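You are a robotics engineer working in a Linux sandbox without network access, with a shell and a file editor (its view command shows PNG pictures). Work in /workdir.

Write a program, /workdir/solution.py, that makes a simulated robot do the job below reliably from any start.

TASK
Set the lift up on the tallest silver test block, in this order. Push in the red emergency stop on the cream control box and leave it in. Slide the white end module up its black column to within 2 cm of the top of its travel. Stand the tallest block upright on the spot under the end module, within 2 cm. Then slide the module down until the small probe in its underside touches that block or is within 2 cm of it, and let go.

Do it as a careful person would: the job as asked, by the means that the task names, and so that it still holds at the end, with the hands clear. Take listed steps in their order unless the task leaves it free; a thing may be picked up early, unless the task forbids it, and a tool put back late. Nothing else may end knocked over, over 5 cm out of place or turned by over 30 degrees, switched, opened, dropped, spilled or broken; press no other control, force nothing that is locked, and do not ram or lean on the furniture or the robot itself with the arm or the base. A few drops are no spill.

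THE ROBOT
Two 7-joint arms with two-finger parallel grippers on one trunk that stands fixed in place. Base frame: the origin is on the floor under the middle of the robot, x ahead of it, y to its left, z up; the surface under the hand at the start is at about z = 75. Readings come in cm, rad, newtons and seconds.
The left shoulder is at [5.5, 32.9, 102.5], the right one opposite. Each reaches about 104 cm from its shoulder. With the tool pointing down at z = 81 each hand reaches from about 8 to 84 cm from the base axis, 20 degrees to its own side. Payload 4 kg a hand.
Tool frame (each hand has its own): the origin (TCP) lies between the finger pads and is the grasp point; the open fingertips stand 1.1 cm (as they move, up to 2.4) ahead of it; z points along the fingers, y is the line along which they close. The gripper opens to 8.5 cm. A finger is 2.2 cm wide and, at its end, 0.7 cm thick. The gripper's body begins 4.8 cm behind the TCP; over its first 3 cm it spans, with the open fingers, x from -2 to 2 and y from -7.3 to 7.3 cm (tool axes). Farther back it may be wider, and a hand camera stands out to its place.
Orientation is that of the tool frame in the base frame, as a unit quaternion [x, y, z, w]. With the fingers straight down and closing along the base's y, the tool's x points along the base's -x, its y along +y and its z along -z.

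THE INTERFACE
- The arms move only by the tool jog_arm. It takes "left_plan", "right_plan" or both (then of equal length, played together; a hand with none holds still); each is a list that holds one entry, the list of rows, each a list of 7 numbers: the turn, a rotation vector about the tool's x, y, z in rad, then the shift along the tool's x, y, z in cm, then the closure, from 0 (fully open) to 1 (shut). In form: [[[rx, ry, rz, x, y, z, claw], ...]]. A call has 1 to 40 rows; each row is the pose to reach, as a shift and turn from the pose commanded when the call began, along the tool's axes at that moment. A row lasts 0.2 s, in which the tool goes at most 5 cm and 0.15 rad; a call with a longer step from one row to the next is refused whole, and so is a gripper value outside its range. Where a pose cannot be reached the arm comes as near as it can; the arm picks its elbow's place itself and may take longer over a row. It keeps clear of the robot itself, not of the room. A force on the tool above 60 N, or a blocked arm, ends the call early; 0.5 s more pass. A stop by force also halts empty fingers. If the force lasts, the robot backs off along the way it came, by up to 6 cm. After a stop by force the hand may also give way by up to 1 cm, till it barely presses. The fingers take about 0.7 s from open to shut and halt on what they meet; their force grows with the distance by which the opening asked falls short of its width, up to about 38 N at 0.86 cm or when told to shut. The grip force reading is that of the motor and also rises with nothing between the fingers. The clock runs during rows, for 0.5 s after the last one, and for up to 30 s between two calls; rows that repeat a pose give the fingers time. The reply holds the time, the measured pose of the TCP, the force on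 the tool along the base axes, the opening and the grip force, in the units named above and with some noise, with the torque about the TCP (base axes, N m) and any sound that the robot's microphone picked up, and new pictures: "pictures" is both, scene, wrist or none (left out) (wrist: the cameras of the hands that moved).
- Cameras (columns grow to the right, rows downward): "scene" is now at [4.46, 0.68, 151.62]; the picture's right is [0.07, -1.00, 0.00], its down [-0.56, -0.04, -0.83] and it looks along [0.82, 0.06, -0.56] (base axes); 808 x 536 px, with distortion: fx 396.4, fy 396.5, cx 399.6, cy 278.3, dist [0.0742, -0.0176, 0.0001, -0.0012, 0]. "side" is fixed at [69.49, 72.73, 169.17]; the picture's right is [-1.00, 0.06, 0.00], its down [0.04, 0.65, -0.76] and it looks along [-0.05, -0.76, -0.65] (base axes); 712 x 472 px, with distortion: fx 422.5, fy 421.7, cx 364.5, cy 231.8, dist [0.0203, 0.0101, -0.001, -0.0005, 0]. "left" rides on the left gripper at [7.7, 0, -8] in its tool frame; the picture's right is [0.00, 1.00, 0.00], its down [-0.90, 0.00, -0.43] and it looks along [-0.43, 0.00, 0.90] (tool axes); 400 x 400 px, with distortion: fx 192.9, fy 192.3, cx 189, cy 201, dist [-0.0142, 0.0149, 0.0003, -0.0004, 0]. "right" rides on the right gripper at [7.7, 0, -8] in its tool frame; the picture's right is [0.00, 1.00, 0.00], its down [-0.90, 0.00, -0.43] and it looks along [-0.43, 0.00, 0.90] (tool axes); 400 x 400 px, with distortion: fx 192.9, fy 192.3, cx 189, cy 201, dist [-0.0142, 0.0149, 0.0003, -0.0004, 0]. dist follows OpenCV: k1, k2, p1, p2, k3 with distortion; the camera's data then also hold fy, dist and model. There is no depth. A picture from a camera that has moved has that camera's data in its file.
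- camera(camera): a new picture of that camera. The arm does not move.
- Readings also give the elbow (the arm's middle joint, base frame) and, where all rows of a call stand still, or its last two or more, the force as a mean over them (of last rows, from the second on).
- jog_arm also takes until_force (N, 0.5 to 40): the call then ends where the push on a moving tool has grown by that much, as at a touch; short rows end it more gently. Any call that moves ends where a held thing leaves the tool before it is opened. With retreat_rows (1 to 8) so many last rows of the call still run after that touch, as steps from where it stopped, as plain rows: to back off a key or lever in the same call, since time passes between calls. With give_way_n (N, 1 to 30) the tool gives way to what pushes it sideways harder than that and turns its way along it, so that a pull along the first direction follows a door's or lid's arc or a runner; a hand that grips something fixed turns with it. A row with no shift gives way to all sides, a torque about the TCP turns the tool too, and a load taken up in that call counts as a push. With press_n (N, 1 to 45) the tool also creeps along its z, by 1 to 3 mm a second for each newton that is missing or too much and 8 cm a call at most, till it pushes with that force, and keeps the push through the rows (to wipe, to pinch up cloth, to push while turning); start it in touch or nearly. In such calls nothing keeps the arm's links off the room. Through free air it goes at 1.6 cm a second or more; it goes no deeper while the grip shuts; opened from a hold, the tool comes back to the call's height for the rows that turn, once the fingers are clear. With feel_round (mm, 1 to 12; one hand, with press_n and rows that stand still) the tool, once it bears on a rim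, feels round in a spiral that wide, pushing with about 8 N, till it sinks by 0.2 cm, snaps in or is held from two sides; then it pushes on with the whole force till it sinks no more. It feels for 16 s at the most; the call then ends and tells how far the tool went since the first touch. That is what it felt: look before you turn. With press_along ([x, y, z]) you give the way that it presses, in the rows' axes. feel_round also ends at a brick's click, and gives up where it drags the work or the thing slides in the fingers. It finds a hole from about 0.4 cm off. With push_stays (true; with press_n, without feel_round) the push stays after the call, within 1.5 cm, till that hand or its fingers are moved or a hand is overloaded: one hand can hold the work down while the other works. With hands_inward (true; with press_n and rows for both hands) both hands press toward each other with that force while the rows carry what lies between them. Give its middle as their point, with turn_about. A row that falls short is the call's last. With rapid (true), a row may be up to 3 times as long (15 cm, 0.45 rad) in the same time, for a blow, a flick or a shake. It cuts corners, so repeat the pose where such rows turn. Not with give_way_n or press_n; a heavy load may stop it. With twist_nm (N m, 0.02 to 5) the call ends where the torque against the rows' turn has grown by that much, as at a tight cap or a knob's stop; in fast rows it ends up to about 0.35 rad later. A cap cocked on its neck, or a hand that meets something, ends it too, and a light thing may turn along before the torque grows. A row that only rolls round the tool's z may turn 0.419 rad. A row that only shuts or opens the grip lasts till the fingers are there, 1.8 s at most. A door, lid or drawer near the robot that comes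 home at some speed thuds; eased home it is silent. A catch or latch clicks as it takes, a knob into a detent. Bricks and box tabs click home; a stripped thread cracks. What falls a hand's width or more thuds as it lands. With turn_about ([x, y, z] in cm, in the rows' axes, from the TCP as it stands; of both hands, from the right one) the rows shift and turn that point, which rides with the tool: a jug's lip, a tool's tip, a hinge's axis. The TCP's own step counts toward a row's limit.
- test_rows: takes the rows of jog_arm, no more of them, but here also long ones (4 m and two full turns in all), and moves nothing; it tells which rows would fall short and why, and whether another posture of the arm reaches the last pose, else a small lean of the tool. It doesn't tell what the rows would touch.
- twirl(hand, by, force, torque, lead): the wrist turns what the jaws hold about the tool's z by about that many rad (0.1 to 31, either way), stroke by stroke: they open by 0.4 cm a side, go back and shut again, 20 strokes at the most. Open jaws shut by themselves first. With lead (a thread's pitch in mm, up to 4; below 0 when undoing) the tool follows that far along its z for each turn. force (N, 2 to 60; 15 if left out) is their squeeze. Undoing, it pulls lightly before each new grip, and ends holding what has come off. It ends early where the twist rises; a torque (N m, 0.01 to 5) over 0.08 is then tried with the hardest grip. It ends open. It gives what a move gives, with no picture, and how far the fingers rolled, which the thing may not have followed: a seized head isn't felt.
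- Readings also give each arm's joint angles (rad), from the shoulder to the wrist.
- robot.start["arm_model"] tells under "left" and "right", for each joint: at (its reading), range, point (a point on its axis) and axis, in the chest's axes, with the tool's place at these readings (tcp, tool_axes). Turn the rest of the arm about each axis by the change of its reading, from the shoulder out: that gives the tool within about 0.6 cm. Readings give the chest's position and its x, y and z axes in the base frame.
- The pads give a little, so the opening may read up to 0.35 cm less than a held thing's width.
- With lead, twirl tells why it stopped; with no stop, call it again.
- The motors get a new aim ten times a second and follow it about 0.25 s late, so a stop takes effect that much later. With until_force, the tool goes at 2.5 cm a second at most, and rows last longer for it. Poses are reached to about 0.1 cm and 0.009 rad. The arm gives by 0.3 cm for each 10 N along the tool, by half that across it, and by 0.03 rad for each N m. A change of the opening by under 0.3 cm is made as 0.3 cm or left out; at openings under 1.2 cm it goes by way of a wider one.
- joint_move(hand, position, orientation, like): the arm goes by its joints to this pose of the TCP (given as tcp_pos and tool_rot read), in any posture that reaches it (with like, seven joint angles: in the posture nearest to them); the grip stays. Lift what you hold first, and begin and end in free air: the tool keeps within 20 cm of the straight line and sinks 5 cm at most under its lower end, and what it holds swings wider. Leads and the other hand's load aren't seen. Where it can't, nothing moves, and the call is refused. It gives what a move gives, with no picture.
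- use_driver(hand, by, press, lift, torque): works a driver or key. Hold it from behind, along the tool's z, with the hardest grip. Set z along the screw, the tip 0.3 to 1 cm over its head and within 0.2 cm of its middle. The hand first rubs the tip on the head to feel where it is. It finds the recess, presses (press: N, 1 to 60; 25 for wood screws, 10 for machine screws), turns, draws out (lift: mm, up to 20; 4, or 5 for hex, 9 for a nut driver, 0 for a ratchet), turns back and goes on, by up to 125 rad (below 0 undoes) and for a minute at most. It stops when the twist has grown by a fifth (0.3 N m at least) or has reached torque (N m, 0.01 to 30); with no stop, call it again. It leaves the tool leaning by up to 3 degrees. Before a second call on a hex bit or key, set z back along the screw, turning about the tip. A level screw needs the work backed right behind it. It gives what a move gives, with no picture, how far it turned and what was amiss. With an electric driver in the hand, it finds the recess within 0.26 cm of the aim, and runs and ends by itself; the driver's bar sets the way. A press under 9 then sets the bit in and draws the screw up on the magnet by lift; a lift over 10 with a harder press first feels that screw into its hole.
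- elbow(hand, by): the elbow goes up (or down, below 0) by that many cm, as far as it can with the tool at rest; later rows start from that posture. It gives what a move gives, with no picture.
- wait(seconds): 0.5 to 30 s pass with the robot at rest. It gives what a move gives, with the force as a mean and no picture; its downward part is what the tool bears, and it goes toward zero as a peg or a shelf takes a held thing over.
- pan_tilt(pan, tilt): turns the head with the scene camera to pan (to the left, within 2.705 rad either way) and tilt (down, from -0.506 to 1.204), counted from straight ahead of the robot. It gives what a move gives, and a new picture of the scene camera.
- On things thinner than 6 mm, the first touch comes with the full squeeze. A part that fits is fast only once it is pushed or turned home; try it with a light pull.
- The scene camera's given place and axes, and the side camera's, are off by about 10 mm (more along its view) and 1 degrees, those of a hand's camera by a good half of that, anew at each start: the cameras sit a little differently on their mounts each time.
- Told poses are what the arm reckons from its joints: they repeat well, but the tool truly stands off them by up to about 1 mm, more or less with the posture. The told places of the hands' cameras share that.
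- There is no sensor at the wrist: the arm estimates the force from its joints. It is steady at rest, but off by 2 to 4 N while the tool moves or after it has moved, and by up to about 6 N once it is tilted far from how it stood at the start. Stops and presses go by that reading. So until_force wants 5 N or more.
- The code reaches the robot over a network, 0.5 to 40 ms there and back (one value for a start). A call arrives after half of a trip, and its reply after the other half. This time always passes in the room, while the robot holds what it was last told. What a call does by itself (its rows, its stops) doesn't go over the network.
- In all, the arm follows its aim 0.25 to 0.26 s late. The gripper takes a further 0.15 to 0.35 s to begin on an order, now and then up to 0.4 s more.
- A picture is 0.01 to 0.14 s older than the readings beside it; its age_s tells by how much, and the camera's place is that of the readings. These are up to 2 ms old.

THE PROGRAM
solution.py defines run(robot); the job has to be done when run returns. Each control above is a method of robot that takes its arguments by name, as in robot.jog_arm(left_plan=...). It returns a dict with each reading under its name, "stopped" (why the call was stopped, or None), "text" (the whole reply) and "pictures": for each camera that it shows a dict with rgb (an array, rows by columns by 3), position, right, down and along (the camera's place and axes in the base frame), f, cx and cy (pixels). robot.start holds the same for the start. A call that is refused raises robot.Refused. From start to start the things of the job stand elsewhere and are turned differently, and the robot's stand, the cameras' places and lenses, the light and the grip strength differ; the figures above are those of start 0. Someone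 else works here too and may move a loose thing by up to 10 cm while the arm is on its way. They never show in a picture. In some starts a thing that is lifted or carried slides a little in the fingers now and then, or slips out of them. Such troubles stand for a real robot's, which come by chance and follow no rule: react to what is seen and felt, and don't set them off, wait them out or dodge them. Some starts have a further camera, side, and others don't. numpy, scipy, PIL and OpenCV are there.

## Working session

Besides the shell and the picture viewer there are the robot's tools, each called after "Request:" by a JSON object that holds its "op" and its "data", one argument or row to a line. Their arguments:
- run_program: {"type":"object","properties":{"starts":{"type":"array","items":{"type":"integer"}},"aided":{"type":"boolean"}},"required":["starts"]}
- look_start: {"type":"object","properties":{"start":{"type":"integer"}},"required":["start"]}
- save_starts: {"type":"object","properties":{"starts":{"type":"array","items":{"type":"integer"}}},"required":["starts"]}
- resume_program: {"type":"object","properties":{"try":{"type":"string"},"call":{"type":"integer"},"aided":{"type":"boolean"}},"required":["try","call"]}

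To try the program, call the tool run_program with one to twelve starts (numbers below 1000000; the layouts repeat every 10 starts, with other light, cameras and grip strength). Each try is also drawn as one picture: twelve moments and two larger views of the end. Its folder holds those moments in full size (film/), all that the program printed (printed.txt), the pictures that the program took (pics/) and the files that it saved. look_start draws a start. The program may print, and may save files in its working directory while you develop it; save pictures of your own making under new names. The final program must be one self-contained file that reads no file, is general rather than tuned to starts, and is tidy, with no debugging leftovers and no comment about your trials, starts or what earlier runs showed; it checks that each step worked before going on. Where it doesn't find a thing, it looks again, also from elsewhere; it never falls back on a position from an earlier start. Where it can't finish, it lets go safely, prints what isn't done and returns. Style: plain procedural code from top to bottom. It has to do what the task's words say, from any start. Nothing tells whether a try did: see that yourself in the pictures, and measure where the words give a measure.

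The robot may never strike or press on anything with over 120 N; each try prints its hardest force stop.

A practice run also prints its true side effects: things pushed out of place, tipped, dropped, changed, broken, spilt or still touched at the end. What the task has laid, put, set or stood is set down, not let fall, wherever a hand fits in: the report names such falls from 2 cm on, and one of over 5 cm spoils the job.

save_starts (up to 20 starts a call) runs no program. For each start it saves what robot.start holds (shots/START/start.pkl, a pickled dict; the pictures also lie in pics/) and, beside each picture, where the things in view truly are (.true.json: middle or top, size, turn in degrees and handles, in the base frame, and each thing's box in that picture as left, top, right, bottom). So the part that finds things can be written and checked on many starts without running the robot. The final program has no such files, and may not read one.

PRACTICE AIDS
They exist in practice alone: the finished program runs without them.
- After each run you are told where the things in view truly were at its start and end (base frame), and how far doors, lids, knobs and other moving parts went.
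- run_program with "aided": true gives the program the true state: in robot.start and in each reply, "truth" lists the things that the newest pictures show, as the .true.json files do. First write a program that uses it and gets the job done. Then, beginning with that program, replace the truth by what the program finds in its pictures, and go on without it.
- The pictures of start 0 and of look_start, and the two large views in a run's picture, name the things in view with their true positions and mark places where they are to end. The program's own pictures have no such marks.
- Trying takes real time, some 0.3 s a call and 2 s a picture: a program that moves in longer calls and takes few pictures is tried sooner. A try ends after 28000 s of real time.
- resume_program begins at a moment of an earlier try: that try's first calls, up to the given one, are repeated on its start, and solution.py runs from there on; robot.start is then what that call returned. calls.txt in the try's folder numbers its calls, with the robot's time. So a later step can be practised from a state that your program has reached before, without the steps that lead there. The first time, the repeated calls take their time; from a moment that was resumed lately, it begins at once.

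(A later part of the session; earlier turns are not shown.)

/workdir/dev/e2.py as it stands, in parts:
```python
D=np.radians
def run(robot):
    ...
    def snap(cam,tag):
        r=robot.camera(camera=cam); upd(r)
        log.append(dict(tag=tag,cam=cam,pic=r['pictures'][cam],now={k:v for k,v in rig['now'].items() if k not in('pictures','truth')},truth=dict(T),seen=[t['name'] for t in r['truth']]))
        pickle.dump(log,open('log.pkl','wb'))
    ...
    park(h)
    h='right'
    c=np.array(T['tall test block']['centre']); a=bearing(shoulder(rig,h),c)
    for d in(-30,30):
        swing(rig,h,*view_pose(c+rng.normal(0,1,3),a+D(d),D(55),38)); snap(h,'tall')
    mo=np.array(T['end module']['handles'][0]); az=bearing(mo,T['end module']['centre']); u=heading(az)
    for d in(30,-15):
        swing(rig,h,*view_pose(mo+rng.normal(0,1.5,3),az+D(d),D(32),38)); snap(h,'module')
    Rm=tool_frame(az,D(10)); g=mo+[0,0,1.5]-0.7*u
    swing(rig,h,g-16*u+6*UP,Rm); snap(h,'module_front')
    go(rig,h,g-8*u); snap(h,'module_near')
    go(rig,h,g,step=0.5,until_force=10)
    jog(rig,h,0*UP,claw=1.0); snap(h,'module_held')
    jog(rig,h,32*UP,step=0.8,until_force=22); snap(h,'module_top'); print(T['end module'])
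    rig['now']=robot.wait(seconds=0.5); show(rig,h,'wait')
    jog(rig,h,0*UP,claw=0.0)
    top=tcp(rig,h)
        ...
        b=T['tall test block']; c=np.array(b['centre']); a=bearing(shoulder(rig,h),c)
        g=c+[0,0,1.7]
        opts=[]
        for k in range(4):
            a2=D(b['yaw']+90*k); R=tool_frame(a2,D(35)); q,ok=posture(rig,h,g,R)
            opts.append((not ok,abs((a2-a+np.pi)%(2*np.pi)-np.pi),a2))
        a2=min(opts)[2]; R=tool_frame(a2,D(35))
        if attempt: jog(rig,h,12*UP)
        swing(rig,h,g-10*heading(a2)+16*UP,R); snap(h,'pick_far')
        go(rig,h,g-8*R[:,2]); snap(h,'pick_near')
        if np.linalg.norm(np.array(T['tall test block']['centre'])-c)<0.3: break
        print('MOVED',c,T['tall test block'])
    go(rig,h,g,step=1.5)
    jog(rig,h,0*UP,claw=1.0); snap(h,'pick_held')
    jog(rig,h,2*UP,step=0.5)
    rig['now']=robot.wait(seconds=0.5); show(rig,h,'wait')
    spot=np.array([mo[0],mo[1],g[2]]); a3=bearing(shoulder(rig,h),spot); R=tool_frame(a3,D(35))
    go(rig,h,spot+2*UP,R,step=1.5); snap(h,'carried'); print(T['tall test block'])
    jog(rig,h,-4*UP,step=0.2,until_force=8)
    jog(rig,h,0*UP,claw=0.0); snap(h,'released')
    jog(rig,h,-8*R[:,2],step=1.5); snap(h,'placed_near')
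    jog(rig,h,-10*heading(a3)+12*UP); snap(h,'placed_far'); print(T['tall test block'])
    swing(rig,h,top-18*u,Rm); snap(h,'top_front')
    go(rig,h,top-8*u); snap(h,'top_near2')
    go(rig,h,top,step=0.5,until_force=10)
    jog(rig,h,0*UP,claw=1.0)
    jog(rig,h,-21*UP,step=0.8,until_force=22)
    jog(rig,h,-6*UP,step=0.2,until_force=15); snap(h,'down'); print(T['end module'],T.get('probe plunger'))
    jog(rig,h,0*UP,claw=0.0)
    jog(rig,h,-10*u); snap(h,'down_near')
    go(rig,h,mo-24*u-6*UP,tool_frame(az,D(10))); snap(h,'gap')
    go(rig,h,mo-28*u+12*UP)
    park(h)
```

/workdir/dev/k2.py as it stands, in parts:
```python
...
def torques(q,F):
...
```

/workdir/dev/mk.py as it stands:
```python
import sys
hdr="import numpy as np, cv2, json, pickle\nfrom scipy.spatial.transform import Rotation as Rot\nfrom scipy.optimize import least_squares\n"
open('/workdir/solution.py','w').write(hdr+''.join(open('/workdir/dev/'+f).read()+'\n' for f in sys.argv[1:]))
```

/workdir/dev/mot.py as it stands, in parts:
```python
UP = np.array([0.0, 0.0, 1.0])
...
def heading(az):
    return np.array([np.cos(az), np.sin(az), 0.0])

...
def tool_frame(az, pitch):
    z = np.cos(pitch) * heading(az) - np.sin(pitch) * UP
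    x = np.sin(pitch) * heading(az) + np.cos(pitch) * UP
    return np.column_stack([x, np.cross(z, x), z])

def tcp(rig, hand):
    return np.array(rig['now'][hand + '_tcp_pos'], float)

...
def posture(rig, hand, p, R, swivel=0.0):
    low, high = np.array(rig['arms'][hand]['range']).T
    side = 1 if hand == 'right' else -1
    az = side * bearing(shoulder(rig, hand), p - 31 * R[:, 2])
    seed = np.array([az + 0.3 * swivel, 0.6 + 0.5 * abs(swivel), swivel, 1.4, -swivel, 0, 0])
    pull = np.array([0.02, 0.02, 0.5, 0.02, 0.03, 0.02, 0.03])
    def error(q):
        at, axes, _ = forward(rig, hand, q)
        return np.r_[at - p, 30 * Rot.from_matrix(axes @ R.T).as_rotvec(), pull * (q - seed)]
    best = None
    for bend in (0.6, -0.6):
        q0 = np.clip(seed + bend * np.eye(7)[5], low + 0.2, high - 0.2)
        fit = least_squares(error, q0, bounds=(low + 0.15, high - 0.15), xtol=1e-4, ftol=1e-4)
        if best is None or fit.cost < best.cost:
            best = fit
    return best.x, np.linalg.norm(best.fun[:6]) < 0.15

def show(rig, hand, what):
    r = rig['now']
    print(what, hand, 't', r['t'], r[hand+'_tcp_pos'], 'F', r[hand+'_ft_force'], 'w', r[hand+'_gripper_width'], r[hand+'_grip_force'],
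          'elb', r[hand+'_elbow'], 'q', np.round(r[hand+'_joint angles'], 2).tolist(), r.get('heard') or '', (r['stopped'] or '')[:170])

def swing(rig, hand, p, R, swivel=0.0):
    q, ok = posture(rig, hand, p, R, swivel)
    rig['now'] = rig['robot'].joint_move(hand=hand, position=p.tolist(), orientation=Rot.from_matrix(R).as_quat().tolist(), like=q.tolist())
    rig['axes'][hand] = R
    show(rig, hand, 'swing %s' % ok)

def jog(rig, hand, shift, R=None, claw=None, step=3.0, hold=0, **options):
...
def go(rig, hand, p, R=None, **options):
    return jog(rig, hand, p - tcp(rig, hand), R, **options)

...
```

```bash
cd /workdir/dev; cat > k4.py <<'EOF'
from k2 import *
np.set_printoptions(precision=2)
lo,hi=np.array(m['range']).T
def jac(q):
    R=np.eye(3); t=np.zeros(3); P=[];A=[]
    for p,a,d in zip(np.array(m['point']),np.array(m['axis']),np.array(q)-m['at']):
        P.append(R@p+t);A.append(R@a)
        Ri=cv2.Rodrigues(a/np.linalg.norm(a)*d)[0]; t=t+R@(p-Ri@p); R=R@Ri
    T=R@np.array(m['tcp'])+t
    return T,R,np.vstack([np.cross(A,T-np.array(P)).T/100,np.array(A).T])
def follow(q,d,n=20):
    q=np.array(q,float); T0,R0,_=jac(q); path=[]
    for k in range(1,n+1):
        for _ in range(2):
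            T,R,J=jac(q); e=np.r_[(T0+np.array(d)*k/n-T)/100,Rot.from_matrix(R0@R.T).as_rotvec()]
            q=q+J.T@np.linalg.solve(J@J.T+1e-6*np.eye(6),e)
        path.append(q)
    return np.array(path)
if __name__=='__main__':
  for a,b in [([1.12,1.56,1.59,1.34,-2.15,0.23,0.6],[0.86,1.37,1.15,1.0,-1.83,-0.08,0.65]),
   ([1.21,1.43,1.53,1.48,-2.26,0.22,0.84],[1.11,1.51,1.51,1.34,-2.28,0.18,0.8]),
   ([0.87,1.38,1.18,1.0,-1.83,-0.06,0.63],[0.82,1.25,0.98,0.99,-1.81,-0.13,0.82]),
   ([1.162,1.782,1.71,1.396,-2.642,0.148,0.84],[0.904,1.693,1.634,0.99,-2.539,-0.017,0.833]),
   ([0.906,1.691,1.634,0.99,-2.541,-0.016,0.829],[0.794,1.075,0.984,0.871,-2.122,-0.201,1.281]),
   ([0.74,1.019,0.846,0.801,-2.175,-0.265,1.464],[1.182,0.995,1.37,1.314,-2.025,-0.037,1.058]),
   ([0.56,1.02,0.02,1.33,-0.94,-0.8,0.61],[0.49,1.15,0.05,1.0,-1.07,-0.64,0.8])]:
    print(np.array(b),follow(a,jac(b)[0]-jac(a)[0])[-1])
EOF
python3 k4.py
```

```text
[ 0.86  1.37  1.15  1.   -1.83 -0.08  0.65] [ 0.87  1.39  1.2   1.01 -1.85 -0.04  0.64]
[ 1.11  1.51  1.51  1.34 -2.28  0.18  0.8 ] [ 1.11  1.5   1.49  1.34 -2.29  0.17  0.81]
[ 0.82  1.25  0.98  0.99 -1.81 -0.13  0.82] [ 0.84  1.29  1.06  1.   -1.81 -0.11  0.75]
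[ 0.9   1.69  1.63  0.99 -2.54 -0.02  0.83] [ 0.9   1.69  1.63  0.99 -2.58 -0.02  0.88]
[ 0.79  1.07  0.98  0.87 -2.12 -0.2   1.28] [ 0.81  1.1   1.05  0.88 -2.22 -0.18  1.32]
[ 1.18  0.99  1.37  1.31 -2.02 -0.04  1.06] [ 1.18  0.98  1.35  1.31 -2.12 -0.04  1.16]
[ 0.49  1.15  0.05  1.   -1.07 -0.64  0.8 ] [ 0.48  1.14  0.04  1.02 -1.03 -0.63  0.78]
```

```bash
cd /workdir/dev; cat > k5.py <<'EOF'
from k4 import *
def ik3(p,R,q3,q0):
    def res(q):
        pp,RR,_=fk(m,q); return np.r_[pp-p,30*Rot.from_matrix(RR@R.T).as_rotvec(),10*(q[2]-q3)]
    r=least_squares(res,q0,bounds=(lo,hi)); return r.x,np.linalg.norm(r.fun)
def Fmax(q):
    t0=torques(q,0)[1]; return (36.2-t0)/(torques(q,1)[1]-t0)
if __name__=='__main__':
 for y in(-1.5,-6.5,-11.5,-16.5):
  for pitch in(0,10):
   az=np.radians(-5.6); R=tool_frame(az,np.radians(pitch)); u=np.array([np.cos(az),np.sin(az),0]); p=np.array([94.5,y,97])-8*u
   for q3 in(1.5,1.75,2.0):
    for q5,q6 in((-2.5,.3),(0.6,-.3)):
        q,e=ik3(p,R,q3,np.array([1.1,1.6,q3,1.3,q5,q6,-q5-q3]))
        if e>.2: continue
        a=follow(q,8*u,8); b=follow(a[-1],[0,0,26],26); A=np.vstack([a,b])
        print('y',y,'pitch',pitch,'q3',q3,'q56 %5.2f %5.2f'%(q[4],q[5]),'elb z %.0f'%fk(m,q)[2][3][2],'F',np.array([Fmax(x) for x in b[::5]]).round(1),'q3',b[[0,-1],2],'q5',A[:,4].min().round(1),A[:,4].max().round(1),'step',np.abs(np.diff(A,axis=0)).max().round(2))
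EOF
python3 k5.py
```

```text
y -1.5 pitch 0 q3 1.5 q56 -1.83 -0.08 elb z 100 F [9.6 9.6 9.5 9.2 8.9 8.5] q3 [1.17 0.62] q5 -2.1 -1.8 step 0.06
y -1.5 pitch 0 q3 1.5 q56  1.29  0.08 elb z 100 F [9.6 9.6 9.5 9.3 8.9 8.5] q3 [1.17 0.62] q5 1.0 1.3 step 0.06
y -1.5 pitch 0 q3 1.75 q56 -1.36  0.11 elb z 94 F [9.9 9.9 9.8 9.6 9.2 8.7] q3 [2.07 2.02] q5 -1.3 -1.2 step 0.06
y -1.5 pitch 0 q3 2.0 q56 -1.61  0.29 elb z 89 F [9.6 9.6 9.5 9.3 8.9 8.4] q3 [2.18 2.15] q5 -1.6 -1.3 step 0.06
y -1.5 pitch 10 q3 1.5 q56 -1.32  0.13 elb z 104 F [9.9 9.8 9.6 9.2 8.7 7.9] q3 [1.77 1.88] q5 -1.3 -1.1 step 0.05
y -1.5 pitch 10 q3 1.75 q56 -1.60  0.32 elb z 99 F [9.8 9.6 9.4 9.  8.5 7.8] q3 [1.9  2.02] q5 -1.6 -1.2 step 0.06
y -1.5 pitch 10 q3 2.0 q56 -1.75  0.50 elb z 93 F [9.5 9.3 9.  8.6 8.2 7.6] q3 [2.08 2.18] q5 -1.7 -1.4 step 0.05
y -6.5 pitch 0 q3 1.5 q56 -0.56 -0.15 elb z 100 F [12.4 12.4 12.3 12.2 12.  11.6] q3 [1.62 1.36] q5 -0.6 -0.4 step 0.05
y -6.5 pitch 0 q3 1.75 q56 -2.46  0.16 elb z 94 F [12.4 12.4 12.3 12.  11.4 10.6] q3 [1.61 0.83] q5 -2.4 -2.1 step 0.05
y -6.5 pitch 0 q3 1.75 q56  0.69 -0.16 elb z 94 F [12.4 12.4 12.3 12.  11.4 10.6] q3 [1.61 0.83] q5 0.7 1.1 step 0.05
y -6.5 pitch 0 q3 2.0 q56 -2.09  0.31 elb z 88 F [12.3 12.3 12.3 12.2 11.9 11.4] q3 [1.6  1.71] q5 -2.1 -1.2 step 0.31
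y -6.5 pitch 0 q3 2.0 q56  1.04 -0.31 elb z 88 F [12.4 12.2 12.  11.8 11.3 10.8] q3 [1.77 1.97] q5 1.1 1.7 step 0.2
y -6.5 pitch 10 q3 1.5 q56 -2.29  0.17 elb z 105 F [11.3 10.8 10.3  9.8  9.4  9.1] q3 [1.17 0.3 ] q5 -2.3 -2.0 step 0.06
y -6.5 pitch 10 q3 1.5 q56  0.86 -0.17 elb z 105 F [11.2 10.8 10.3  9.8  9.4  9. ] q3 [1.17 0.29] q5 0.9 1.1 step 0.06
y -6.5 pitch 10 q3 1.75 q56 -2.04  0.35 elb z 98 F [12.  11.9 11.7 11.3 10.7 10. ] q3 [1.65 1.87] q5 -2.0 -1.3 step 0.09
y -6.5 pitch 10 q3 1.75 q56  1.11 -0.35 elb z 98 F [12.  11.9 11.7 11.3 10.7 10. ] q3 [1.65 1.88] q5 1.1 1.8 step 0.09
y -6.5 pitch 10 q3 2.0 q56 -2.03  0.53 elb z 92 F [11.5 11.2 10.9 10.5 10.   9.4] q3 [1.99 2.13] q5 -2.0 -1.6 step 0.05
y -6.5 pitch 10 q3 2.0 q56  1.11 -0.53 elb z 92 F [11.5 11.2 10.9 10.5 10.   9.4] q3 [1.99 2.13] q5 1.1 1.6 step 0.05
y -11.5 pitch 0 q3 1.5 q56 -0.30 -0.28 elb z 100 F [14.  14.  13.9 13.8 13.6 13.2] q3 [1.55 1.19] q5 -0.3 0.1 step 0.05
y -11.5 pitch 0 q3 1.75 q56 -2.82  0.28 elb z 93 F [14.1 14.1 14.  14.  13.7 13. ] q3 [1.72 1.09] q5 -2.8 -2.2 step 0.06
y -11.5 pitch 0 q3 1.75 q56  0.32 -0.28 elb z 93 F [14.1 14.1 14.  14.  13.7 13. ] q3 [1.72 1.08] q5 0.3 0.9 step 0.06
y -11.5 pitch 0 q3 2.0 q56 -2.44  0.38 elb z 87 F [13.7 13.6 13.4 13.3 13.1 12.7] q3 [1.93 1.88] q5 -2.4 -1.7 step 0.05
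y -11.5 pitch 0 q3 2.0 q56  0.71 -0.38 elb z 87 F [13.7 13.6 13.4 13.3 13.1 12.7] q3 [1.93 1.88] q5 0.7 1.4 step 0.05
y -11.5 pitch 10 q3 1.5 q56 -2.65  0.29 elb z 105 F [13.4 13.2 12.7 11.9 11.1 10.5] q3 [1.36 0.4 ] q5 -2.6 -2.2 step 0.05
y -11.5 pitch 10 q3 1.5 q56  0.50 -0.29 elb z 105 F [13.3 13.2 12.7 11.9 11.1 10.5] q3 [1.36 0.39] q5 0.5 1.0 step 0.05
y -11.5 pitch 10 q3 1.75 q56 -2.34  0.43 elb z 98 F [13.7 13.7 13.6 13.4 12.9 12.1] q3 [1.62 1.73] q5 -2.3 -1.4 step 0.05
y -11.5 pitch 10 q3 1.75 q56  0.80 -0.43 elb z 98 F [13.7 13.6 13.6 13.3 12.9 12.1] q3 [1.62 1.73] q5 0.8 1.8 step 0.05
y -11.5 pitch 10 q3 2.0 q56 -2.26  0.59 elb z 91 F [13.1 12.8 12.5 12.1 11.7 11.1] q3 [1.96 2.09] q5 -2.2 -1.7 step 0.05
y -11.5 pitch 10 q3 2.0 q56  0.88 -0.59 elb z 91 F [13.1 12.8 12.5 12.1 11.6 11. ] q3 [1.96 2.09] q5 0.9 1.4 step 0.05
y -16.5 pitch 0 q3 1.5 q56 -0.21 -0.42 elb z 100 F [15.3 15.2 15.2 15.2 15.  14.6] q3 [1.53 1.17] q5 -0.2 0.3 step 0.04
y -16.5 pitch 0 q3 1.75 q56 -2.97  0.40 elb z 92 F [15.3 15.3 15.3 15.3 15.3 14.9] q3 [1.75 1.3 ] q5 -3.0 -2.2 step 0.05
y -16.5 pitch 0 q3 1.75 q56  0.17 -0.40 elb z 92 F [15.3 15.3 15.3 15.3 15.3 14.9] q3 [1.75 1.3 ] q5 0.2 0.9 step 0.05
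y -16.5 pitch 0 q3 2.0 q56 -2.67  0.47 elb z 86 F [14.8 14.6 14.4 14.3 14.2 14. ] q3 [1.98 1.9 ] q5 -2.7 -2.0 step 0.04
y -16.5 pitch 0 q3 2.0 q56  0.47 -0.47 elb z 86 F [14.8 14.6 14.4 14.3 14.2 14. ] q3 [1.98 1.9 ] q5 0.5 1.1 step 0.04
y -16.5 pitch 10 q3 1.5 q56 -2.78  0.42 elb z 105 F [14.7 14.6 14.4 13.7 12.4 11.4] q3 [1.41 0.38] q5 -2.8 -2.1 step 0.07
y -16.5 pitch 10 q3 1.5 q56  0.36 -0.42 elb z 105 F [14.7 14.6 14.4 13.7 12.4 11.4] q3 [1.41 0.38] q5 0.4 1.0 step 0.07
y -16.5 pitch 10 q3 1.75 q56 -2.54  0.53 elb z 98 F [14.9 14.9 14.9 14.8 14.5 13.8] q3 [1.68 1.66] q5 -2.5 -1.5 step 0.05
y -16.5 pitch 10 q3 1.75 q56  0.61 -0.52 elb z 98 F [14.9 14.9 14.9 14.8 14.4 13.8] q3 [1.68 1.66] q5 0.6 1.6 step 0.05
y -16.5 pitch 10 q3 2.0 q56 -2.44  0.66 elb z 91 F [14.2 14.  13.7 13.3 12.9 12.3] q3 [1.97 2.07] q5 -2.4 -1.9 step 0.04
y -16.5 pitch 10 q3 2.0 q56  0.71 -0.66 elb z 91 F [14.2 14.  13.7 13.3 12.9 12.3] q3 [1.97 2.07] q5 0.7 1.3 step 0.04
```

```bash
cd /workdir/dev; cat > k6.py <<'EOF'
from k5 import *
for y in(-1.5,-6.5,-11.5,-16.5,-25):
  for pitch,yaw in((0,-5.6),(4,-5.6),(0,5),(0,-15)):
   az=np.radians(yaw); R=tool_frame(az,np.radians(pitch)); u=np.array([np.cos(az),np.sin(az),0]); p=np.array([94.5,y,97])-8*u
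   o=[]
   for q3 in(1.5,1.6,1.7):
        q,e=ik3(p,R,q3,np.array([1.1,1.6,q3,1.3,0,-.3,-q3]))
        a=follow(q,8*u,8); b=follow(a[-1],[0,0,26],13)
        o.append('%4.1f q5 %5.2f z%3.0f'%(min(Fmax(x) for x in b),q[4],fk(m,a[-1])[2][3][2]))
   print(y,pitch,yaw,' | '.join(o))
for y in(-6.5,-16.5):
  for pitch in(25,35):
   o=[]
   for q3 in(0,.5,1.0):
    az=np.arctan2(y+33,89); q,e=ik3(np.array([94.8,y,84]),tool_frame(az,np.radians(pitch)),q3,np.array([.3,1.2,q3,1,0,-.3,-q3]))
    o.append('%4.1f q4 %.2f q6 %.2f z%3.0f'%(Fmax(q),q[3],q[5],fk(m,q)[2][3][2]))
   print('place',y,pitch,' | '.join(o))
EOF
python3 k6.py
```

```text
-1.5 0 -5.6  8.5 q5 -1.83 z105 |  9.2 q5  0.11 z 99 |  8.8 q5 -1.23 z 92
-1.5 4 -5.6  8.9 q5 -0.18 z101 |  8.5 q5 -1.37 z 95 |  9.0 q5  1.35 z 96
-1.5 0 5 10.3 q5 -0.22 z 99 | 10.3 q5 -0.08 z 98 | 10.3 q5  0.06 z 96
-1.5 0 -15  6.3 q5  0.19 z100 |  6.3 q5 -0.03 z 99 |  6.3 q5 -0.25 z 97
-6.5 0 -5.6 11.6 q5 -0.56 z 98 | 11.4 q5 -0.06 z 98 | 10.9 q5  0.50 z 98
-6.5 4 -5.6 10.8 q5  0.03 z102 | 10.2 q5  0.53 z102 |  9.8 q5  0.82 z102
-6.5 0 5 12.0 q5 -0.17 z 99 | 12.2 q5 -0.08 z 97 | 12.4 q5  0.01 z 95
-6.5 0 -15  9.3 q5  0.31 z101 |  9.4 q5 -0.05 z 98 |  9.4 q5 -0.39 z 96
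-11.5 0 -5.6 13.2 q5 -0.30 z 99 | 13.2 q5 -0.06 z 97 | 13.0 q5  0.20 z 96
-11.5 4 -5.6 12.4 q5  0.02 z102 | 12.0 q5  0.26 z101 | 11.6 q5  0.46 z 99
-11.5 0 5 13.6 q5 -0.14 z100 | 13.8 q5 -0.08 z 97 | 13.9 q5 -0.02 z 95
-11.5 0 -15 11.1 q5  0.70 z102 | 11.8 q5 -0.09 z 98 | 11.6 q5 -0.78 z 94
-16.5 0 -5.6 14.6 q5 -0.21 z 99 | 14.7 q5 -0.06 z 97 | 14.8 q5  0.10 z 95
-16.5 4 -5.6 13.7 q5  0.02 z102 | 13.6 q5  0.17 z100 | 13.3 q5  0.30 z 98
-16.5 0 5 14.7 q5 -0.12 z100 | 14.8 q5 -0.09 z 97 | 14.7 q5 -0.05 z 95
-16.5 0 -15 13.7 q5 -0.98 z 95 | 13.6 q5  0.08 z 98 | 12.4 q5  1.08 z101
-25 0 -5.6 16.3 q5 -0.15 z100 | 16.5 q5 -0.07 z 97 | 16.4 q5  0.00 z 94
-25 4 -5.6 15.7 q5  0.02 z102 | 16.1 q5  0.09 z 99 | 16.3 q5  0.16 z 97
-25 0 5 15.1 q5 -0.10 z100 | 15.2 q5 -0.10 z 97 | 14.8 q5 -0.09 z 94
-25 0 -15 15.9 q5 -0.28 z 99 | 15.8 q5 -0.03 z 97 | 15.8 q5  0.23 z 95
place -6.5 25  7.2 q4 0.99 q6 -0.22 z116 |  7.7 q4 1.00 q6 -0.30 z115 |  9.0 q4 1.02 q6 -0.47 z109
place -6.5 35  6.7 q4 0.84 q6 0.12 z117 |  7.0 q4 0.85 q6 -0.27 z115 |  7.9 q4 0.86 q6 -0.50 z111
place -16.5 25  8.3 q4 1.12 q6 -0.30 z118 |  9.0 q4 1.13 q6 -0.37 z116 | 10.6 q4 1.15 q6 -0.53 z110
place -16.5 35  7.8 q4 0.98 q6 0.03 z119 |  8.3 q4 1.00 q6 -0.26 z117 |  9.5 q4 1.01 q6 -0.52 z112
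```

```bash
cd /workdir; python3 - <<'EOF'
s=open('dev/mot.py').read()
s=s.replace("seed = np.array([az + 0.3 * swivel, 0.6 + 0.5 * abs(swivel), swivel, 1.4, -swivel, 0, 0])","seed = np.array([az + 0.3 * swivel, 0.6 + 0.6 * swivel, swivel, 1.4, 0, 0, -swivel])")
open('dev/mot.py','w').write(s)
s=open('dev/e2.py').read()
a=s.index("    Rm=tool_frame(az,D(10))"); b=s.index("    # block")
s=s[:a]+'''    Rm=tool_frame(az,D(0)); g=mo+[0,0,1.5]-0.3*u
    swing(rig,h,g-16*u+5*UP,Rm,1.4); snap(h,'module_front')
    swing(rig,h,g-9*u,Rm,1.55); snap(h,'module_near')
    go(rig,h,g,step=0.5,until_force=10)
    jog(rig,h,0*UP,claw=1.0); snap(h,'module_held')
    for k in range(8):
        z=tcp(rig,h)[2]
        if jog(rig,h,4*UP,step=0.6) or tcp(rig,h)[2]-z<3: break
    snap(h,'module_top'); print(T['end module'])
    rig['now']=robot.wait(seconds=0.5); show(rig,h,'wait')
    jog(rig,h,0*UP,claw=0.0)
    top=tcp(rig,h)
    jog(rig,h,-9*u); snap(h,'top_near')
    jog(rig,h,-9*u)
    if T['end module']['now']<27: return
    swing(rig,h,top-22*u-20*UP,tool_frame(az,D(0))); snap(h,'under')
    swing(rig,h,top-22*heading(az+D(40))-20*UP,tool_frame(az+D(40),D(0))); snap(h,'under2')
'''+s[b:]
s=s.replace("D(35)","D(30)").replace("swing(rig,h,g-10*heading(a2)+16*UP,R)","swing(rig,h,g-12*heading(a2)+16*UP,R,0.4)")
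s=s.replace("    jog(rig,h,2*UP,step=0.5)\n","    if rig['now'][h+'_gripper_width']<3: return\n    rig['now']=robot.wait(seconds=0.5); show(rig,h,'wait')\n    jog(rig,h,2*UP,step=0.5)\n")
s=s.replace("swing(rig,h,top-18*u,Rm); snap(h,'top_front')\n    go(rig,h,top-8*u)","swing(rig,h,top-18*u,Rm,0.5); snap(h,'top_front')\n    go(rig,h,top-9*u)")
s=s.replace("go(rig,h,mo-24*u-6*UP,tool_frame(az,D(10)))","go(rig,h,mo-22*u-6*UP,tool_frame(az,D(5)))")
open('dev/e2.py','w').write(s)
EOF
python3 dev/mk.py mot.py e2.py
```

```text
(no output)
```

Request:
{"op": "run_program", "data": {
  "starts": [0],
  "aided": true
}}

```text
start 0: the program ran to its end; ended at 222 s after 90 calls; force stops 0; side effects: none; picture: runs/007_start0/film.png
truly, at the start (base frame, cm): emergency stop middle [70.1, 30.3, 81.5], slid to 0.0 (shut 0.0, open 0.7); end module middle [111.2, -8.1, 95.1], slid to 2.0 (shut 0.0, open 28.0); tall test block middle [66.8, -2.1, 80.5], turned -7.0 degrees; spot under the end module top [94.8, -6.5, 75.0], turned -90.0 degrees; network plug middle [33.4, -35.8, 76.2], turned -174.0 degrees; laptop lid middle [36.5, -55.9, 78.5], turned to -0.0 degrees (shut -1.0, open 135.0); short test block middle [55.0, 50.0, 78.7], turned -93.0 degrees; speed dial middle [64.2, 29.7, 80.4], turned to 70.0 degrees (shut 0.0, open 70.0); down button middle [63.8, 37.3, 79.8], slid to -0.0 (shut 0.0, open 0.3); probe button middle [64.1, 34.0, 79.8], slid to -0.0 (shut 0.0, open 0.3); laptop middle [36.9, -55.8, 76.8], turned -84.0 degrees; usb stick middle [51.4, 18.3, 75.4], turned -20.0 degrees; power switch middle [64.2, 41.8, 79.8], turned to 20.0 degrees (shut 0.0, open 20.0); up button middle [66.6, 37.6, 79.8], slid to -0.0 (shut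 0.0, open 0.3); cycle button middle [67.0, 34.3, 79.8], slid to -0.0 (shut 0.0, open 0.3)
truly, at the end (base frame, cm): emergency stop middle [70.1, 30.3, 80.8], slid to 0.7 (shut 0.0, open 0.7); end module middle [111.2, -8.1, 96.8], slid to 3.73 (shut 0.0, open 28.0); tall test block middle [94.7, -6.4, 80.5], turned 16.0 degrees; spot under the end module top [94.8, -6.5, 75.0], turned -90.0 degrees; short test block middle [55.0, 50.0, 78.7], turned -93.0 degrees; laptop lid middle [36.5, -55.9, 78.5], turned to -0.0 degrees (shut -1.0, open 135.0); laptop middle [36.9, -55.8, 76.8], turned -84.0 degrees; middle test block middle [63.0, 51.5, 79.5], turned -88.0 degrees; power switch middle [64.2, 41.8, 79.8], turned to 20.0 degrees (shut 0.0, open 20.0); down button middle [63.8, 37.3, 79.8], slid to -0.0 (shut 0.0, open 0.3); network plug tab middle [33.4, -35.9, 77.0], turned to -0.0 degrees (shut 0.0, open 14.0); network plug middle [33.4, -35.8, 76.2], turned -174.0 degrees; up button middle [66.6, 37.6, 79.8], slid to -0.0 (shut 0.0, open 0.3); probe button middle [64.1, 34.0, 79.8], slid to -0.0 (shut 0.0, open 0.3); cycle button middle [67.0, 34.3, 79.8], slid to -0.0 (shut 0.0, open 0.3); speed dial middle [64.2, 29.7, 80.4], turned to 70.0 degrees (shut 0.0, open 70.0)
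truly, parts that move: emergency stop slides from 0 (shut) to 7 (open) mm: 0 at the start, 0 to 7 on the way, 7 at the end; end module slides from 0 (shut) to 280 (open) mm: 20 at the start, 20 to 280 on the way, 37.3 at the end; laptop lid turns from -1 (shut) to 135 (open) degrees: -0 at the start, -0 to -0 on the way, -0 at the end; speed dial turns from 0 (shut) to 70 (open) degrees: 70 at the start, 70 to 70 on the way, 70 at the end; down button slides from 0 (shut) to 3 (open) mm: -0 at the start, -0 to -0 on the way, -0 at the end; probe button slides from 0 (shut) to 3 (open) mm: -0 at the start, -0 to -0 on the way, -0 at the end; power switch turns from 0 (shut) to 20 (open) degrees: 20 at the start, 20 to 20 on the way, 20 at the end; up button slides from 0 (shut) to 3 (open) mm: -0 at the start, -0 to -0 on the way, -0 at the end
2, -0.25, -0.09, 0.3]  
jog off=0.003 right t 180.7 [88.17, -8.5, 86.05] F [0.7, 0.3, -1.5] w 8.52 0.1 elb [41.83, -25.61, 123.3] q [0.22, 1.06, -0.13, 1.29, -0.2, -0.26, 0.3]  
jog off=0.003 right t 182.6 [78.53, -11.42, 98.12] F [1.7, -1.3, -0.5] w 8.52 0.1 elb [31.99, -28.3, 135.2] q [0.2, 0.68, -0.14, 1.66, -0.22, -0.25, 0.28]  
{'name': 'tall test block', 'centre': [94.7, -6.4, 80.5], 'size': [3.6, 3.6, 11.0], 'yaw': 16.0, 'tilt': 0, 'foot_top_z': [75.0, 86.0]}
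swing True right t 186.2 [76.86, -4.72, 123.3] F [-0.5, -2.9, -3.3] w 8.52 0.1 elb [20.41, -13.7, 136.99] q [0.96, 0.6, 0.49, 1.48, -1.22, -0.66, 0.81]  
jog off=0.006 right t 187.5 [85.92, -5.66, 123.32] F [-1.2, -3.0, -1.5] w 8.52 0.1 elb [26.89, -12.8, 132.92] q [0.79, 0.76, 0.48, 1.19, -1.34, -0.51, 0.93]  
jog off=0.003 right t 191.6 [94.87, -6.49, 123.34] F [-1.0, -2.0, -2.3] w 8.52 0.0 elb [34.81, -14.61, 126.99] q [0.58, 0.94, 0.35, 0.77, -1.64, -0.45, 1.34]  
jog off=0.004 right t 193.4 [94.86, -6.49, 123.28] F [2.2, -2.7, -1.4] w 6.96 38.6 elb [34.81, -14.51, 127.0] q [0.59, 0.94, 0.36, 0.78, -1.62, -0.44, 1.31]  
jog off=0.021 right t 202.3 [94.96, -6.49, 103.32] F [1.8, -1.1, 4.8] w 6.96 38.0 elb [37.21, -9.29, 118.01] q [0.66, 1.18, 0.51, 1.0, -1.05, -0.57, 0.44]  
jog off=0.034 right t 208.8 [95.04, -6.49, 98.78] F [-1.2, -5.8, 14.5] w 6.96 37.8 elb [37.99, -8.51, 114.51] q [0.67, 1.27, 0.53, 0.98, -1.02, -0.62, 0.34]  
{'name': 'end module', 'centre': [111.2, -8.1, 96.7], 'handles': [[94.8, -6.5, 97.1]], 'moves': 'slides', 'axis': [0.0, 0.0, 1.0], 'now': 3.64, 'shut_open': [0.0, 28.0]} {'name': 'probe plunger', 'centre': [94.8, -6.5, 110.6], 'moves': 'slides', 'axis': [0.0, 0.0, 1.0], 'now': -0.0, 'shut_open': [0.0, 0.5]}
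jog off=0.041 right t 210.8 [95.06, -6.49, 98.75] F [0.4, -2.2, -1.1] w 8.52 0.1 elb [38.12, -8.6, 114.61] q [0.67, 1.27, 0.53, 0.99, -1.0, -0.63, 0.32]  
jog off=0.038 right t 212.1 [84.98, -5.4, 96.76] F [1.4, -3.7, -1.8] w 8.52 0.1 elb [32.5, -5.01, 119.3] q [0.83, 1.15, 0.5, 1.39, -0.93, -0.81, 0.18]  
jog off=0.038 right t 213.6 [72.66, -4.08, 89.84] F [-0.7, -1.6, -1.7] w 8.52 0.1 elb [26.91, -1.59, 121.1] q [1.0, 1.1, 0.42, 1.7, -1.02, -0.94, 0.1]  
jog off=0.043 right t 215.5 [67.54, -3.57, 107.67] F [0.8, -2.4, -2.7] w 8.52 0.2 elb [17.9, -8.78, 134.8] q [1.14, 0.69, 0.49, 1.82, -1.18, -0.83, 0.48]  
swing True right t 222.1 [45.0, -51.97, 114.06] F [-0.2, -0.3, -1.6] w 8.52 0.1 elb [6.51, -34.12, 144.49] q [-0.69, 0.02, 0.14, 1.72, -0.6, 1.16, 1.27]
```

```bash
cd /workdir; cut -c1-215 $(ls -d runs/* | tail -1)/printed.txt | sed -n 18,62p
```

```text
swing True right t 114.7 [78.56, -4.9, 101.96] F [-0.4, -3.2, -1.9] w 8.52 0.0 elb [18.19, 6.9, 108.2] q [1.3, 1.42, 1.4, 1.62, -0.59, -0.27, -0.82]  
swing True right t 116.9 [85.57, -5.61, 96.98] F [-0.4, -0.9, 0.8] w 8.52 0.0 elb [24.2, 4.8, 98.79] q [1.15, 1.64, 1.55, 1.38, -0.35, -0.14, -1.29]  
jog off=0.001 right t 121.0 [94.45, -6.41, 96.96] F [-1.4, -2.4, -1.2] w 8.52 0.0 elb [32.3, -0.51, 97.39] q [0.92, 1.68, 1.64, 1.01, -0.4, 0.01, -1.3]  
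jog off=0.009 right t 122.8 [94.43, -6.29, 96.96] F [1.8, -5.3, 2.1] w 7.23 38.0 elb [32.33, -0.5, 97.6] q [0.92, 1.67, 1.64, 1.01, -0.4, 0.01, -1.3]  
jog off=0.013 right t 124.7 [94.49, -6.3, 100.71] F [-1.4, 2.6, -9.1] w 7.23 38.0 elb [32.39, -0.21, 101.89] q [0.92, 1.57, 1.56, 1.03, -0.35, -0.02, -1.23]  
jog off=0.015 right t 126.6 [94.49, -6.3, 104.56] F [-1.7, 1.1, -9.8] w 7.23 37.8 elb [32.4, -0.41, 105.83] q [0.92, 1.48, 1.5, 1.03, -0.3, -0.01, -1.17]  
jog off=0.014 right t 128.5 [94.54, -6.3, 108.6] F [-0.6, -0.6, -8.0] w 7.23 37.9 elb [32.4, -0.99, 109.61] q [0.91, 1.39, 1.45, 1.0, -0.25, 0.0, -1.11]  
jog off=0.012 right t 130.4 [94.6, -6.33, 112.62] F [5.0, 4.4, -7.7] w 7.23 37.2 elb [32.4, -1.91, 113.01] q [0.89, 1.3, 1.4, 0.97, -0.21, 0.04, -1.05]  
jog off=0.014 right t 132.3 [94.57, -6.3, 116.44] F [3.2, 2.7, -4.7] w 7.23 37.3 elb [32.32, -3.11, 116.1] q [0.88, 1.23, 1.35, 0.93, -0.18, 0.08, -1.0]  
jog off=0.013 right t 134.2 [94.66, -6.31, 120.48] F [-11.4, 1.7, -6.8] w 7.23 35.9 elb [32.4, -4.6, 118.9] q [0.85, 1.16, 1.3, 0.86, -0.15, 0.14, -0.94]  
jog off=0.019 right t 136.1 [94.78, -6.33, 123.13] F [-5.2, 2.5, -11.8] w 7.23 37.7 elb [32.79, -6.29, 120.99] q [0.81, 1.1, 1.22, 0.78, -0.03, 0.22, -0.97]  
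{'name': 'end module', 'centre': [111.2, -8.1, 121.1], 'handles': [[94.8, -6.5, 121.5]], 'moves': 'slides', 'axis': [0.0, 0.0, 1.0], 'now': 28.0, 'shut_open': [0.0, 28.0]}
wait right t 137.1 [94.85, -6.51, 123.28] F [-1.9, -0.8, -12.4] w 6.96 26.2 elb [32.71, -6.4, 121.21] q [0.81, 1.1, 1.21, 0.8, -0.02, 0.19, -0.96]  
jog off=0.020 right t 139.3 [94.84, -6.5, 123.33] F [-1.1, -1.1, -1.4] w 8.52 0.0 elb [32.79, -6.58, 121.39] q [0.8, 1.09, 1.2, 0.79, -0.02, 0.19, -0.95]  
jog off=0.007 right t 140.4 [85.55, -5.61, 125.01] F [1.2, -2.9, -1.1] w 8.52 0.0 elb [23.29, -1.59, 124.51] q [1.1, 1.0, 1.36, 1.2, -0.01, 0.05, -0.96]  
jog off=0.009 right t 141.6 [76.57, -4.75, 125.03] F [-2.1, -2.2, -1.5] w 8.52 0.1 elb [14.4, 0.98, 125.8] q [1.36, 0.97, 1.5, 1.48, -0.01, -0.01, -0.95]  
swing True right t 146.4 [72.89, -4.33, 103.36] F [-0.5, -1.8, -0.4] w 8.52 0.2 elb [30.0, -12.3, 130.2] q [0.73, 0.85, 0.02, 1.74, -0.9, -1.2, 0.4]  
swing True right t 151.9 [76.73, -18.97, 103.31] F [0.3, -3.8, -3.4] w 8.52 0.0 elb [36.61, -36.5, 131.09] q [-0.1, 0.82, -0.03, 1.84, 0.73, -1.19, -0.3]  
swing True right t 159.9 [54.9, -0.62, 98.21] F [-0.6, -1.9, -0.2] w 8.52 0.0 elb [13.69, -11.41, 137.71] q [1.25, 0.57, 0.35, 1.92, -1.7, -0.73, 0.83]  
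jog off=0.004 right t 161.5 [59.87, -1.29, 86.19] F [-0.6, -1.2, -0.7] w 8.52 0.1 elb [19.29, -3.4, 129.3] q [1.16, 0.87, 0.39, 1.88, -1.36, -0.62, 0.38]  
jog off=0.005 right t 163.2 [66.9, -2.12, 82.15] F [-2.0, -2.8, -1.3] w 8.52 0.1 elb [24.82, -2.61, 124.7] q [1.03, 1.01, 0.39, 1.73, -1.25, -0.55, 0.33]  
jog off=0.003 right t 164.8 [66.85, -2.14, 82.2] F [-1.8, -3.0, -1.6] w 3.6 37.9 elb [24.81, -2.7, 124.81] q [1.03, 1.01, 0.39, 1.73, -1.25, -0.55, 0.33]  
wait right t 165.8 [66.85, -2.14, 82.2] F [-1.6, -3.0, -1.6] w 3.6 38.0 elb [24.81, -2.7, 124.81] q [1.03, 1.01, 0.39, 1.73, -1.25, -0.55, 0.33]  
jog off=0.003 right t 167.1 [66.85, -2.08, 84.15] F [0.5, -0.7, -5.9] w 3.6 38.3 elb [24.0, -3.28, 126.2] q [1.04, 0.96, 0.41, 1.74, -1.29, -0.54, 0.39]  
wait right t 168.1 [66.86, -2.07, 84.13] F [0.4, -0.7, -6.1] w 3.6 37.7 elb [24.0, -3.28, 126.2] q [1.04, 0.96, 0.41, 1.74, -1.29, -0.54, 0.39]  
jog off=0.005 right t 173.1 [94.73, -6.41, 84.31] F [0.1, -1.6, -6.3] w 3.6 37.8 elb [44.1, -22.5, 117.01] q [0.28, 1.22, -0.02, 0.93, -0.28, -0.05, 0.29]  
{'name': 'tall test block', 'centre': [94.7, -6.4, 82.6], 'size': [3.6, 3.6, 11.0], 'yaw': 16.0, 'tilt': 0, 'foot_top_z': [77.1, 88.1]}
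jog off=0.005 right t 176.7 [94.81, -6.45, 82.19] F [0.1, -0.8, -1.5] w 3.6 37.4 elb [44.69, -22.61, 115.5] q [0.28, 1.26, -0.04, 0.92, -0.26, -0.08, 0.3]  stopped in row 15 (right hand): the force on the tool chang
jog off=0.005 right t 179.0 [94.79, -6.48, 82.09] F [0.9, -0.7, -0.5] w 8.52 0.1 elb [44.82, -23.1, 115.4] q [0.26, 1.26, -0.06, 0.92, -0.25, -0.09, 0.3]  
jog off=0.003 right t 180.7 [88.17, -8.5, 86.05] F [0.7, 0.3, -1.5] w 8.52 0.1 elb [41.83, -25.61, 123.3] q [0.22, 1.06, -0.13, 1.29, -0.2, -0.26, 0.3]  
jog off=0.003 right t 182.6 [78.53, -11.42, 98.12] F [1.7, -1.3, -0.5] w 8.52 0.1 elb [31.99, -28.3, 135.2] q [0.2, 0.68, -0.14, 1.66, -0.22, -0.25, 0.28]  
{'name': 'tall test block', 'centre': [94.7, -6.4, 80.5], 'size': [3.6, 3.6, 11.0], 'yaw': 16.0, 'tilt': 0, 'foot_top_z': [75.0, 86.0]}
swing True right t 186.2 [76.86, -4.72, 123.3] F [-0.5, -2.9, -3.3] w 8.52 0.1 elb [20.41, -13.7, 136.99] q [0.96, 0.6, 0.49, 1.48, -1.22, -0.66, 0.81]  
jog off=0.006 right t 187.5 [85.92, -5.66, 123.32] F [-1.2, -3.0, -1.5] w 8.52 0.1 elb [26.89, -12.8, 132.92] q [0.79, 0.76, 0.48, 1.19, -1.34, -0.51, 0.93]  
jog off=0.003 right t 191.6 [94.87, -6.49, 123.34] F [-1.0, -2.0, -2.3] w 8.52 0.0 elb [34.81, -14.61, 126.99] q [0.58, 0.94, 0.35, 0.77, -1.64, -0.45, 1.34]  
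jog off=0.004 right t 193.4 [94.86, -6.49, 123.28] F [2.2, -2.7, -1.4] w 6.96 38.6 elb [34.81, -14.51, 127.0] q [0.59, 0.94, 0.36, 0.78, -1.62, -0.44, 1.31]  
jog off=0.021 right t 202.3 [94.96, -6.49, 103.32] F [1.8, -1.1, 4.8] w 6.96 38.0 elb [37.21, -9.29, 118.01] q [0.66, 1.18, 0.51, 1.0, -1.05, -0.57, 0.44]  
jog off=0.034 right t 208.8 [95.04, -6.49, 98.78] F [-1.2, -5.8, 14.5] w 6.96 37.8 elb [37.99, -8.51, 114.51] q [0.67, 1.27, 0.53, 0.98, -1.02, -0.62, 0.34]  
{'name': 'end module', 'centre': [111.2, -8.1, 96.7], 'handles': [[94.8, -6.5, 97.1]], 'moves': 'slides', 'axis': [0.0, 0.0, 1.0], 'now': 3.64, 'shut_open': [0.0, 28.0]} {'name': 'probe plunger', 'centre': [94.8, -6
jog off=0.041 right t 210.8 [95.06, -6.49, 98.75] F [0.4, -2.2, -1.1] w 8.52 0.1 elb [38.12, -8.6, 114.61] q [0.67, 1.27, 0.53, 0.99, -1.0, -0.63, 0.32]  
jog off=0.038 right t 212.1 [84.98, -5.4, 96.76] F [1.4, -3.7, -1.8] w 8.52 0.1 elb [32.5, -5.01, 119.3] q [0.83, 1.15, 0.5, 1.39, -0.93, -0.81, 0.18]  
jog off=0.038 right t 213.6 [72.66, -4.08, 89.84] F [-0.7, -1.6, -1.7] w 8.52 0.1 elb [26.91, -1.59, 121.1] q [1.0, 1.1, 0.42, 1.7, -1.02, -0.94, 0.1]  
jog off=0.043 right t 215.5 [67.54, -3.57, 107.67] F [0.8, -2.4, -2.7] w 8.52 0.2 elb [17.9, -8.78, 134.8] q [1.14, 0.69, 0.49, 1.82, -1.18, -0.83, 0.48]  
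swing True right t 222.1 [45.0, -51.97, 114.06] F [-0.2, -0.3, -1.6] w 8.52 0.1 elb [6.51, -34.12, 144.49] q [-0.69, 0.02, 0.14, 1.72, -0.6, 1.16, 1.27]  
```

```bash
cd /workdir; cat > dev/quiet.py <<'EOF'
def print(*a):
    with open('dbg.txt','a') as f: f.write(' '.join(str(x) for x in a)+'\n')
EOF
sed -i 's/rig\[.axes.\]\[hand\] = R if off < 0.04 else/rig["axes"][hand] = R if off < 0.08 else/' dev/mot.py
python3 - <<'EOF'
s=open('/workdir/dev/e2.py').read()
s=s.replace("swing(rig,h,top-18*u,Rm,0.5)","swing(rig,h,top-18*u,Rm,1.3)")
s=s.replace("jog(rig,h,-6*UP,step=0.2,until_force=15)","jog(rig,h,-3*UP,step=0.2,until_force=10)")
s=s.replace("go(rig,h,mo-22*u-6*UP,tool_frame(az,D(5)))","swing(rig,h,mo-22*u+2*UP,tool_frame(az,D(10)),0.3); snap(h,'final'); go(rig,h,mo-22*u-6*UP,tool_frame(az,D(5)))")
open('/workdir/dev/e2.py','w').write(s)
EOF
python3 dev/mk.py quiet.py mot.py e2.py
```

```text
(no output)
```

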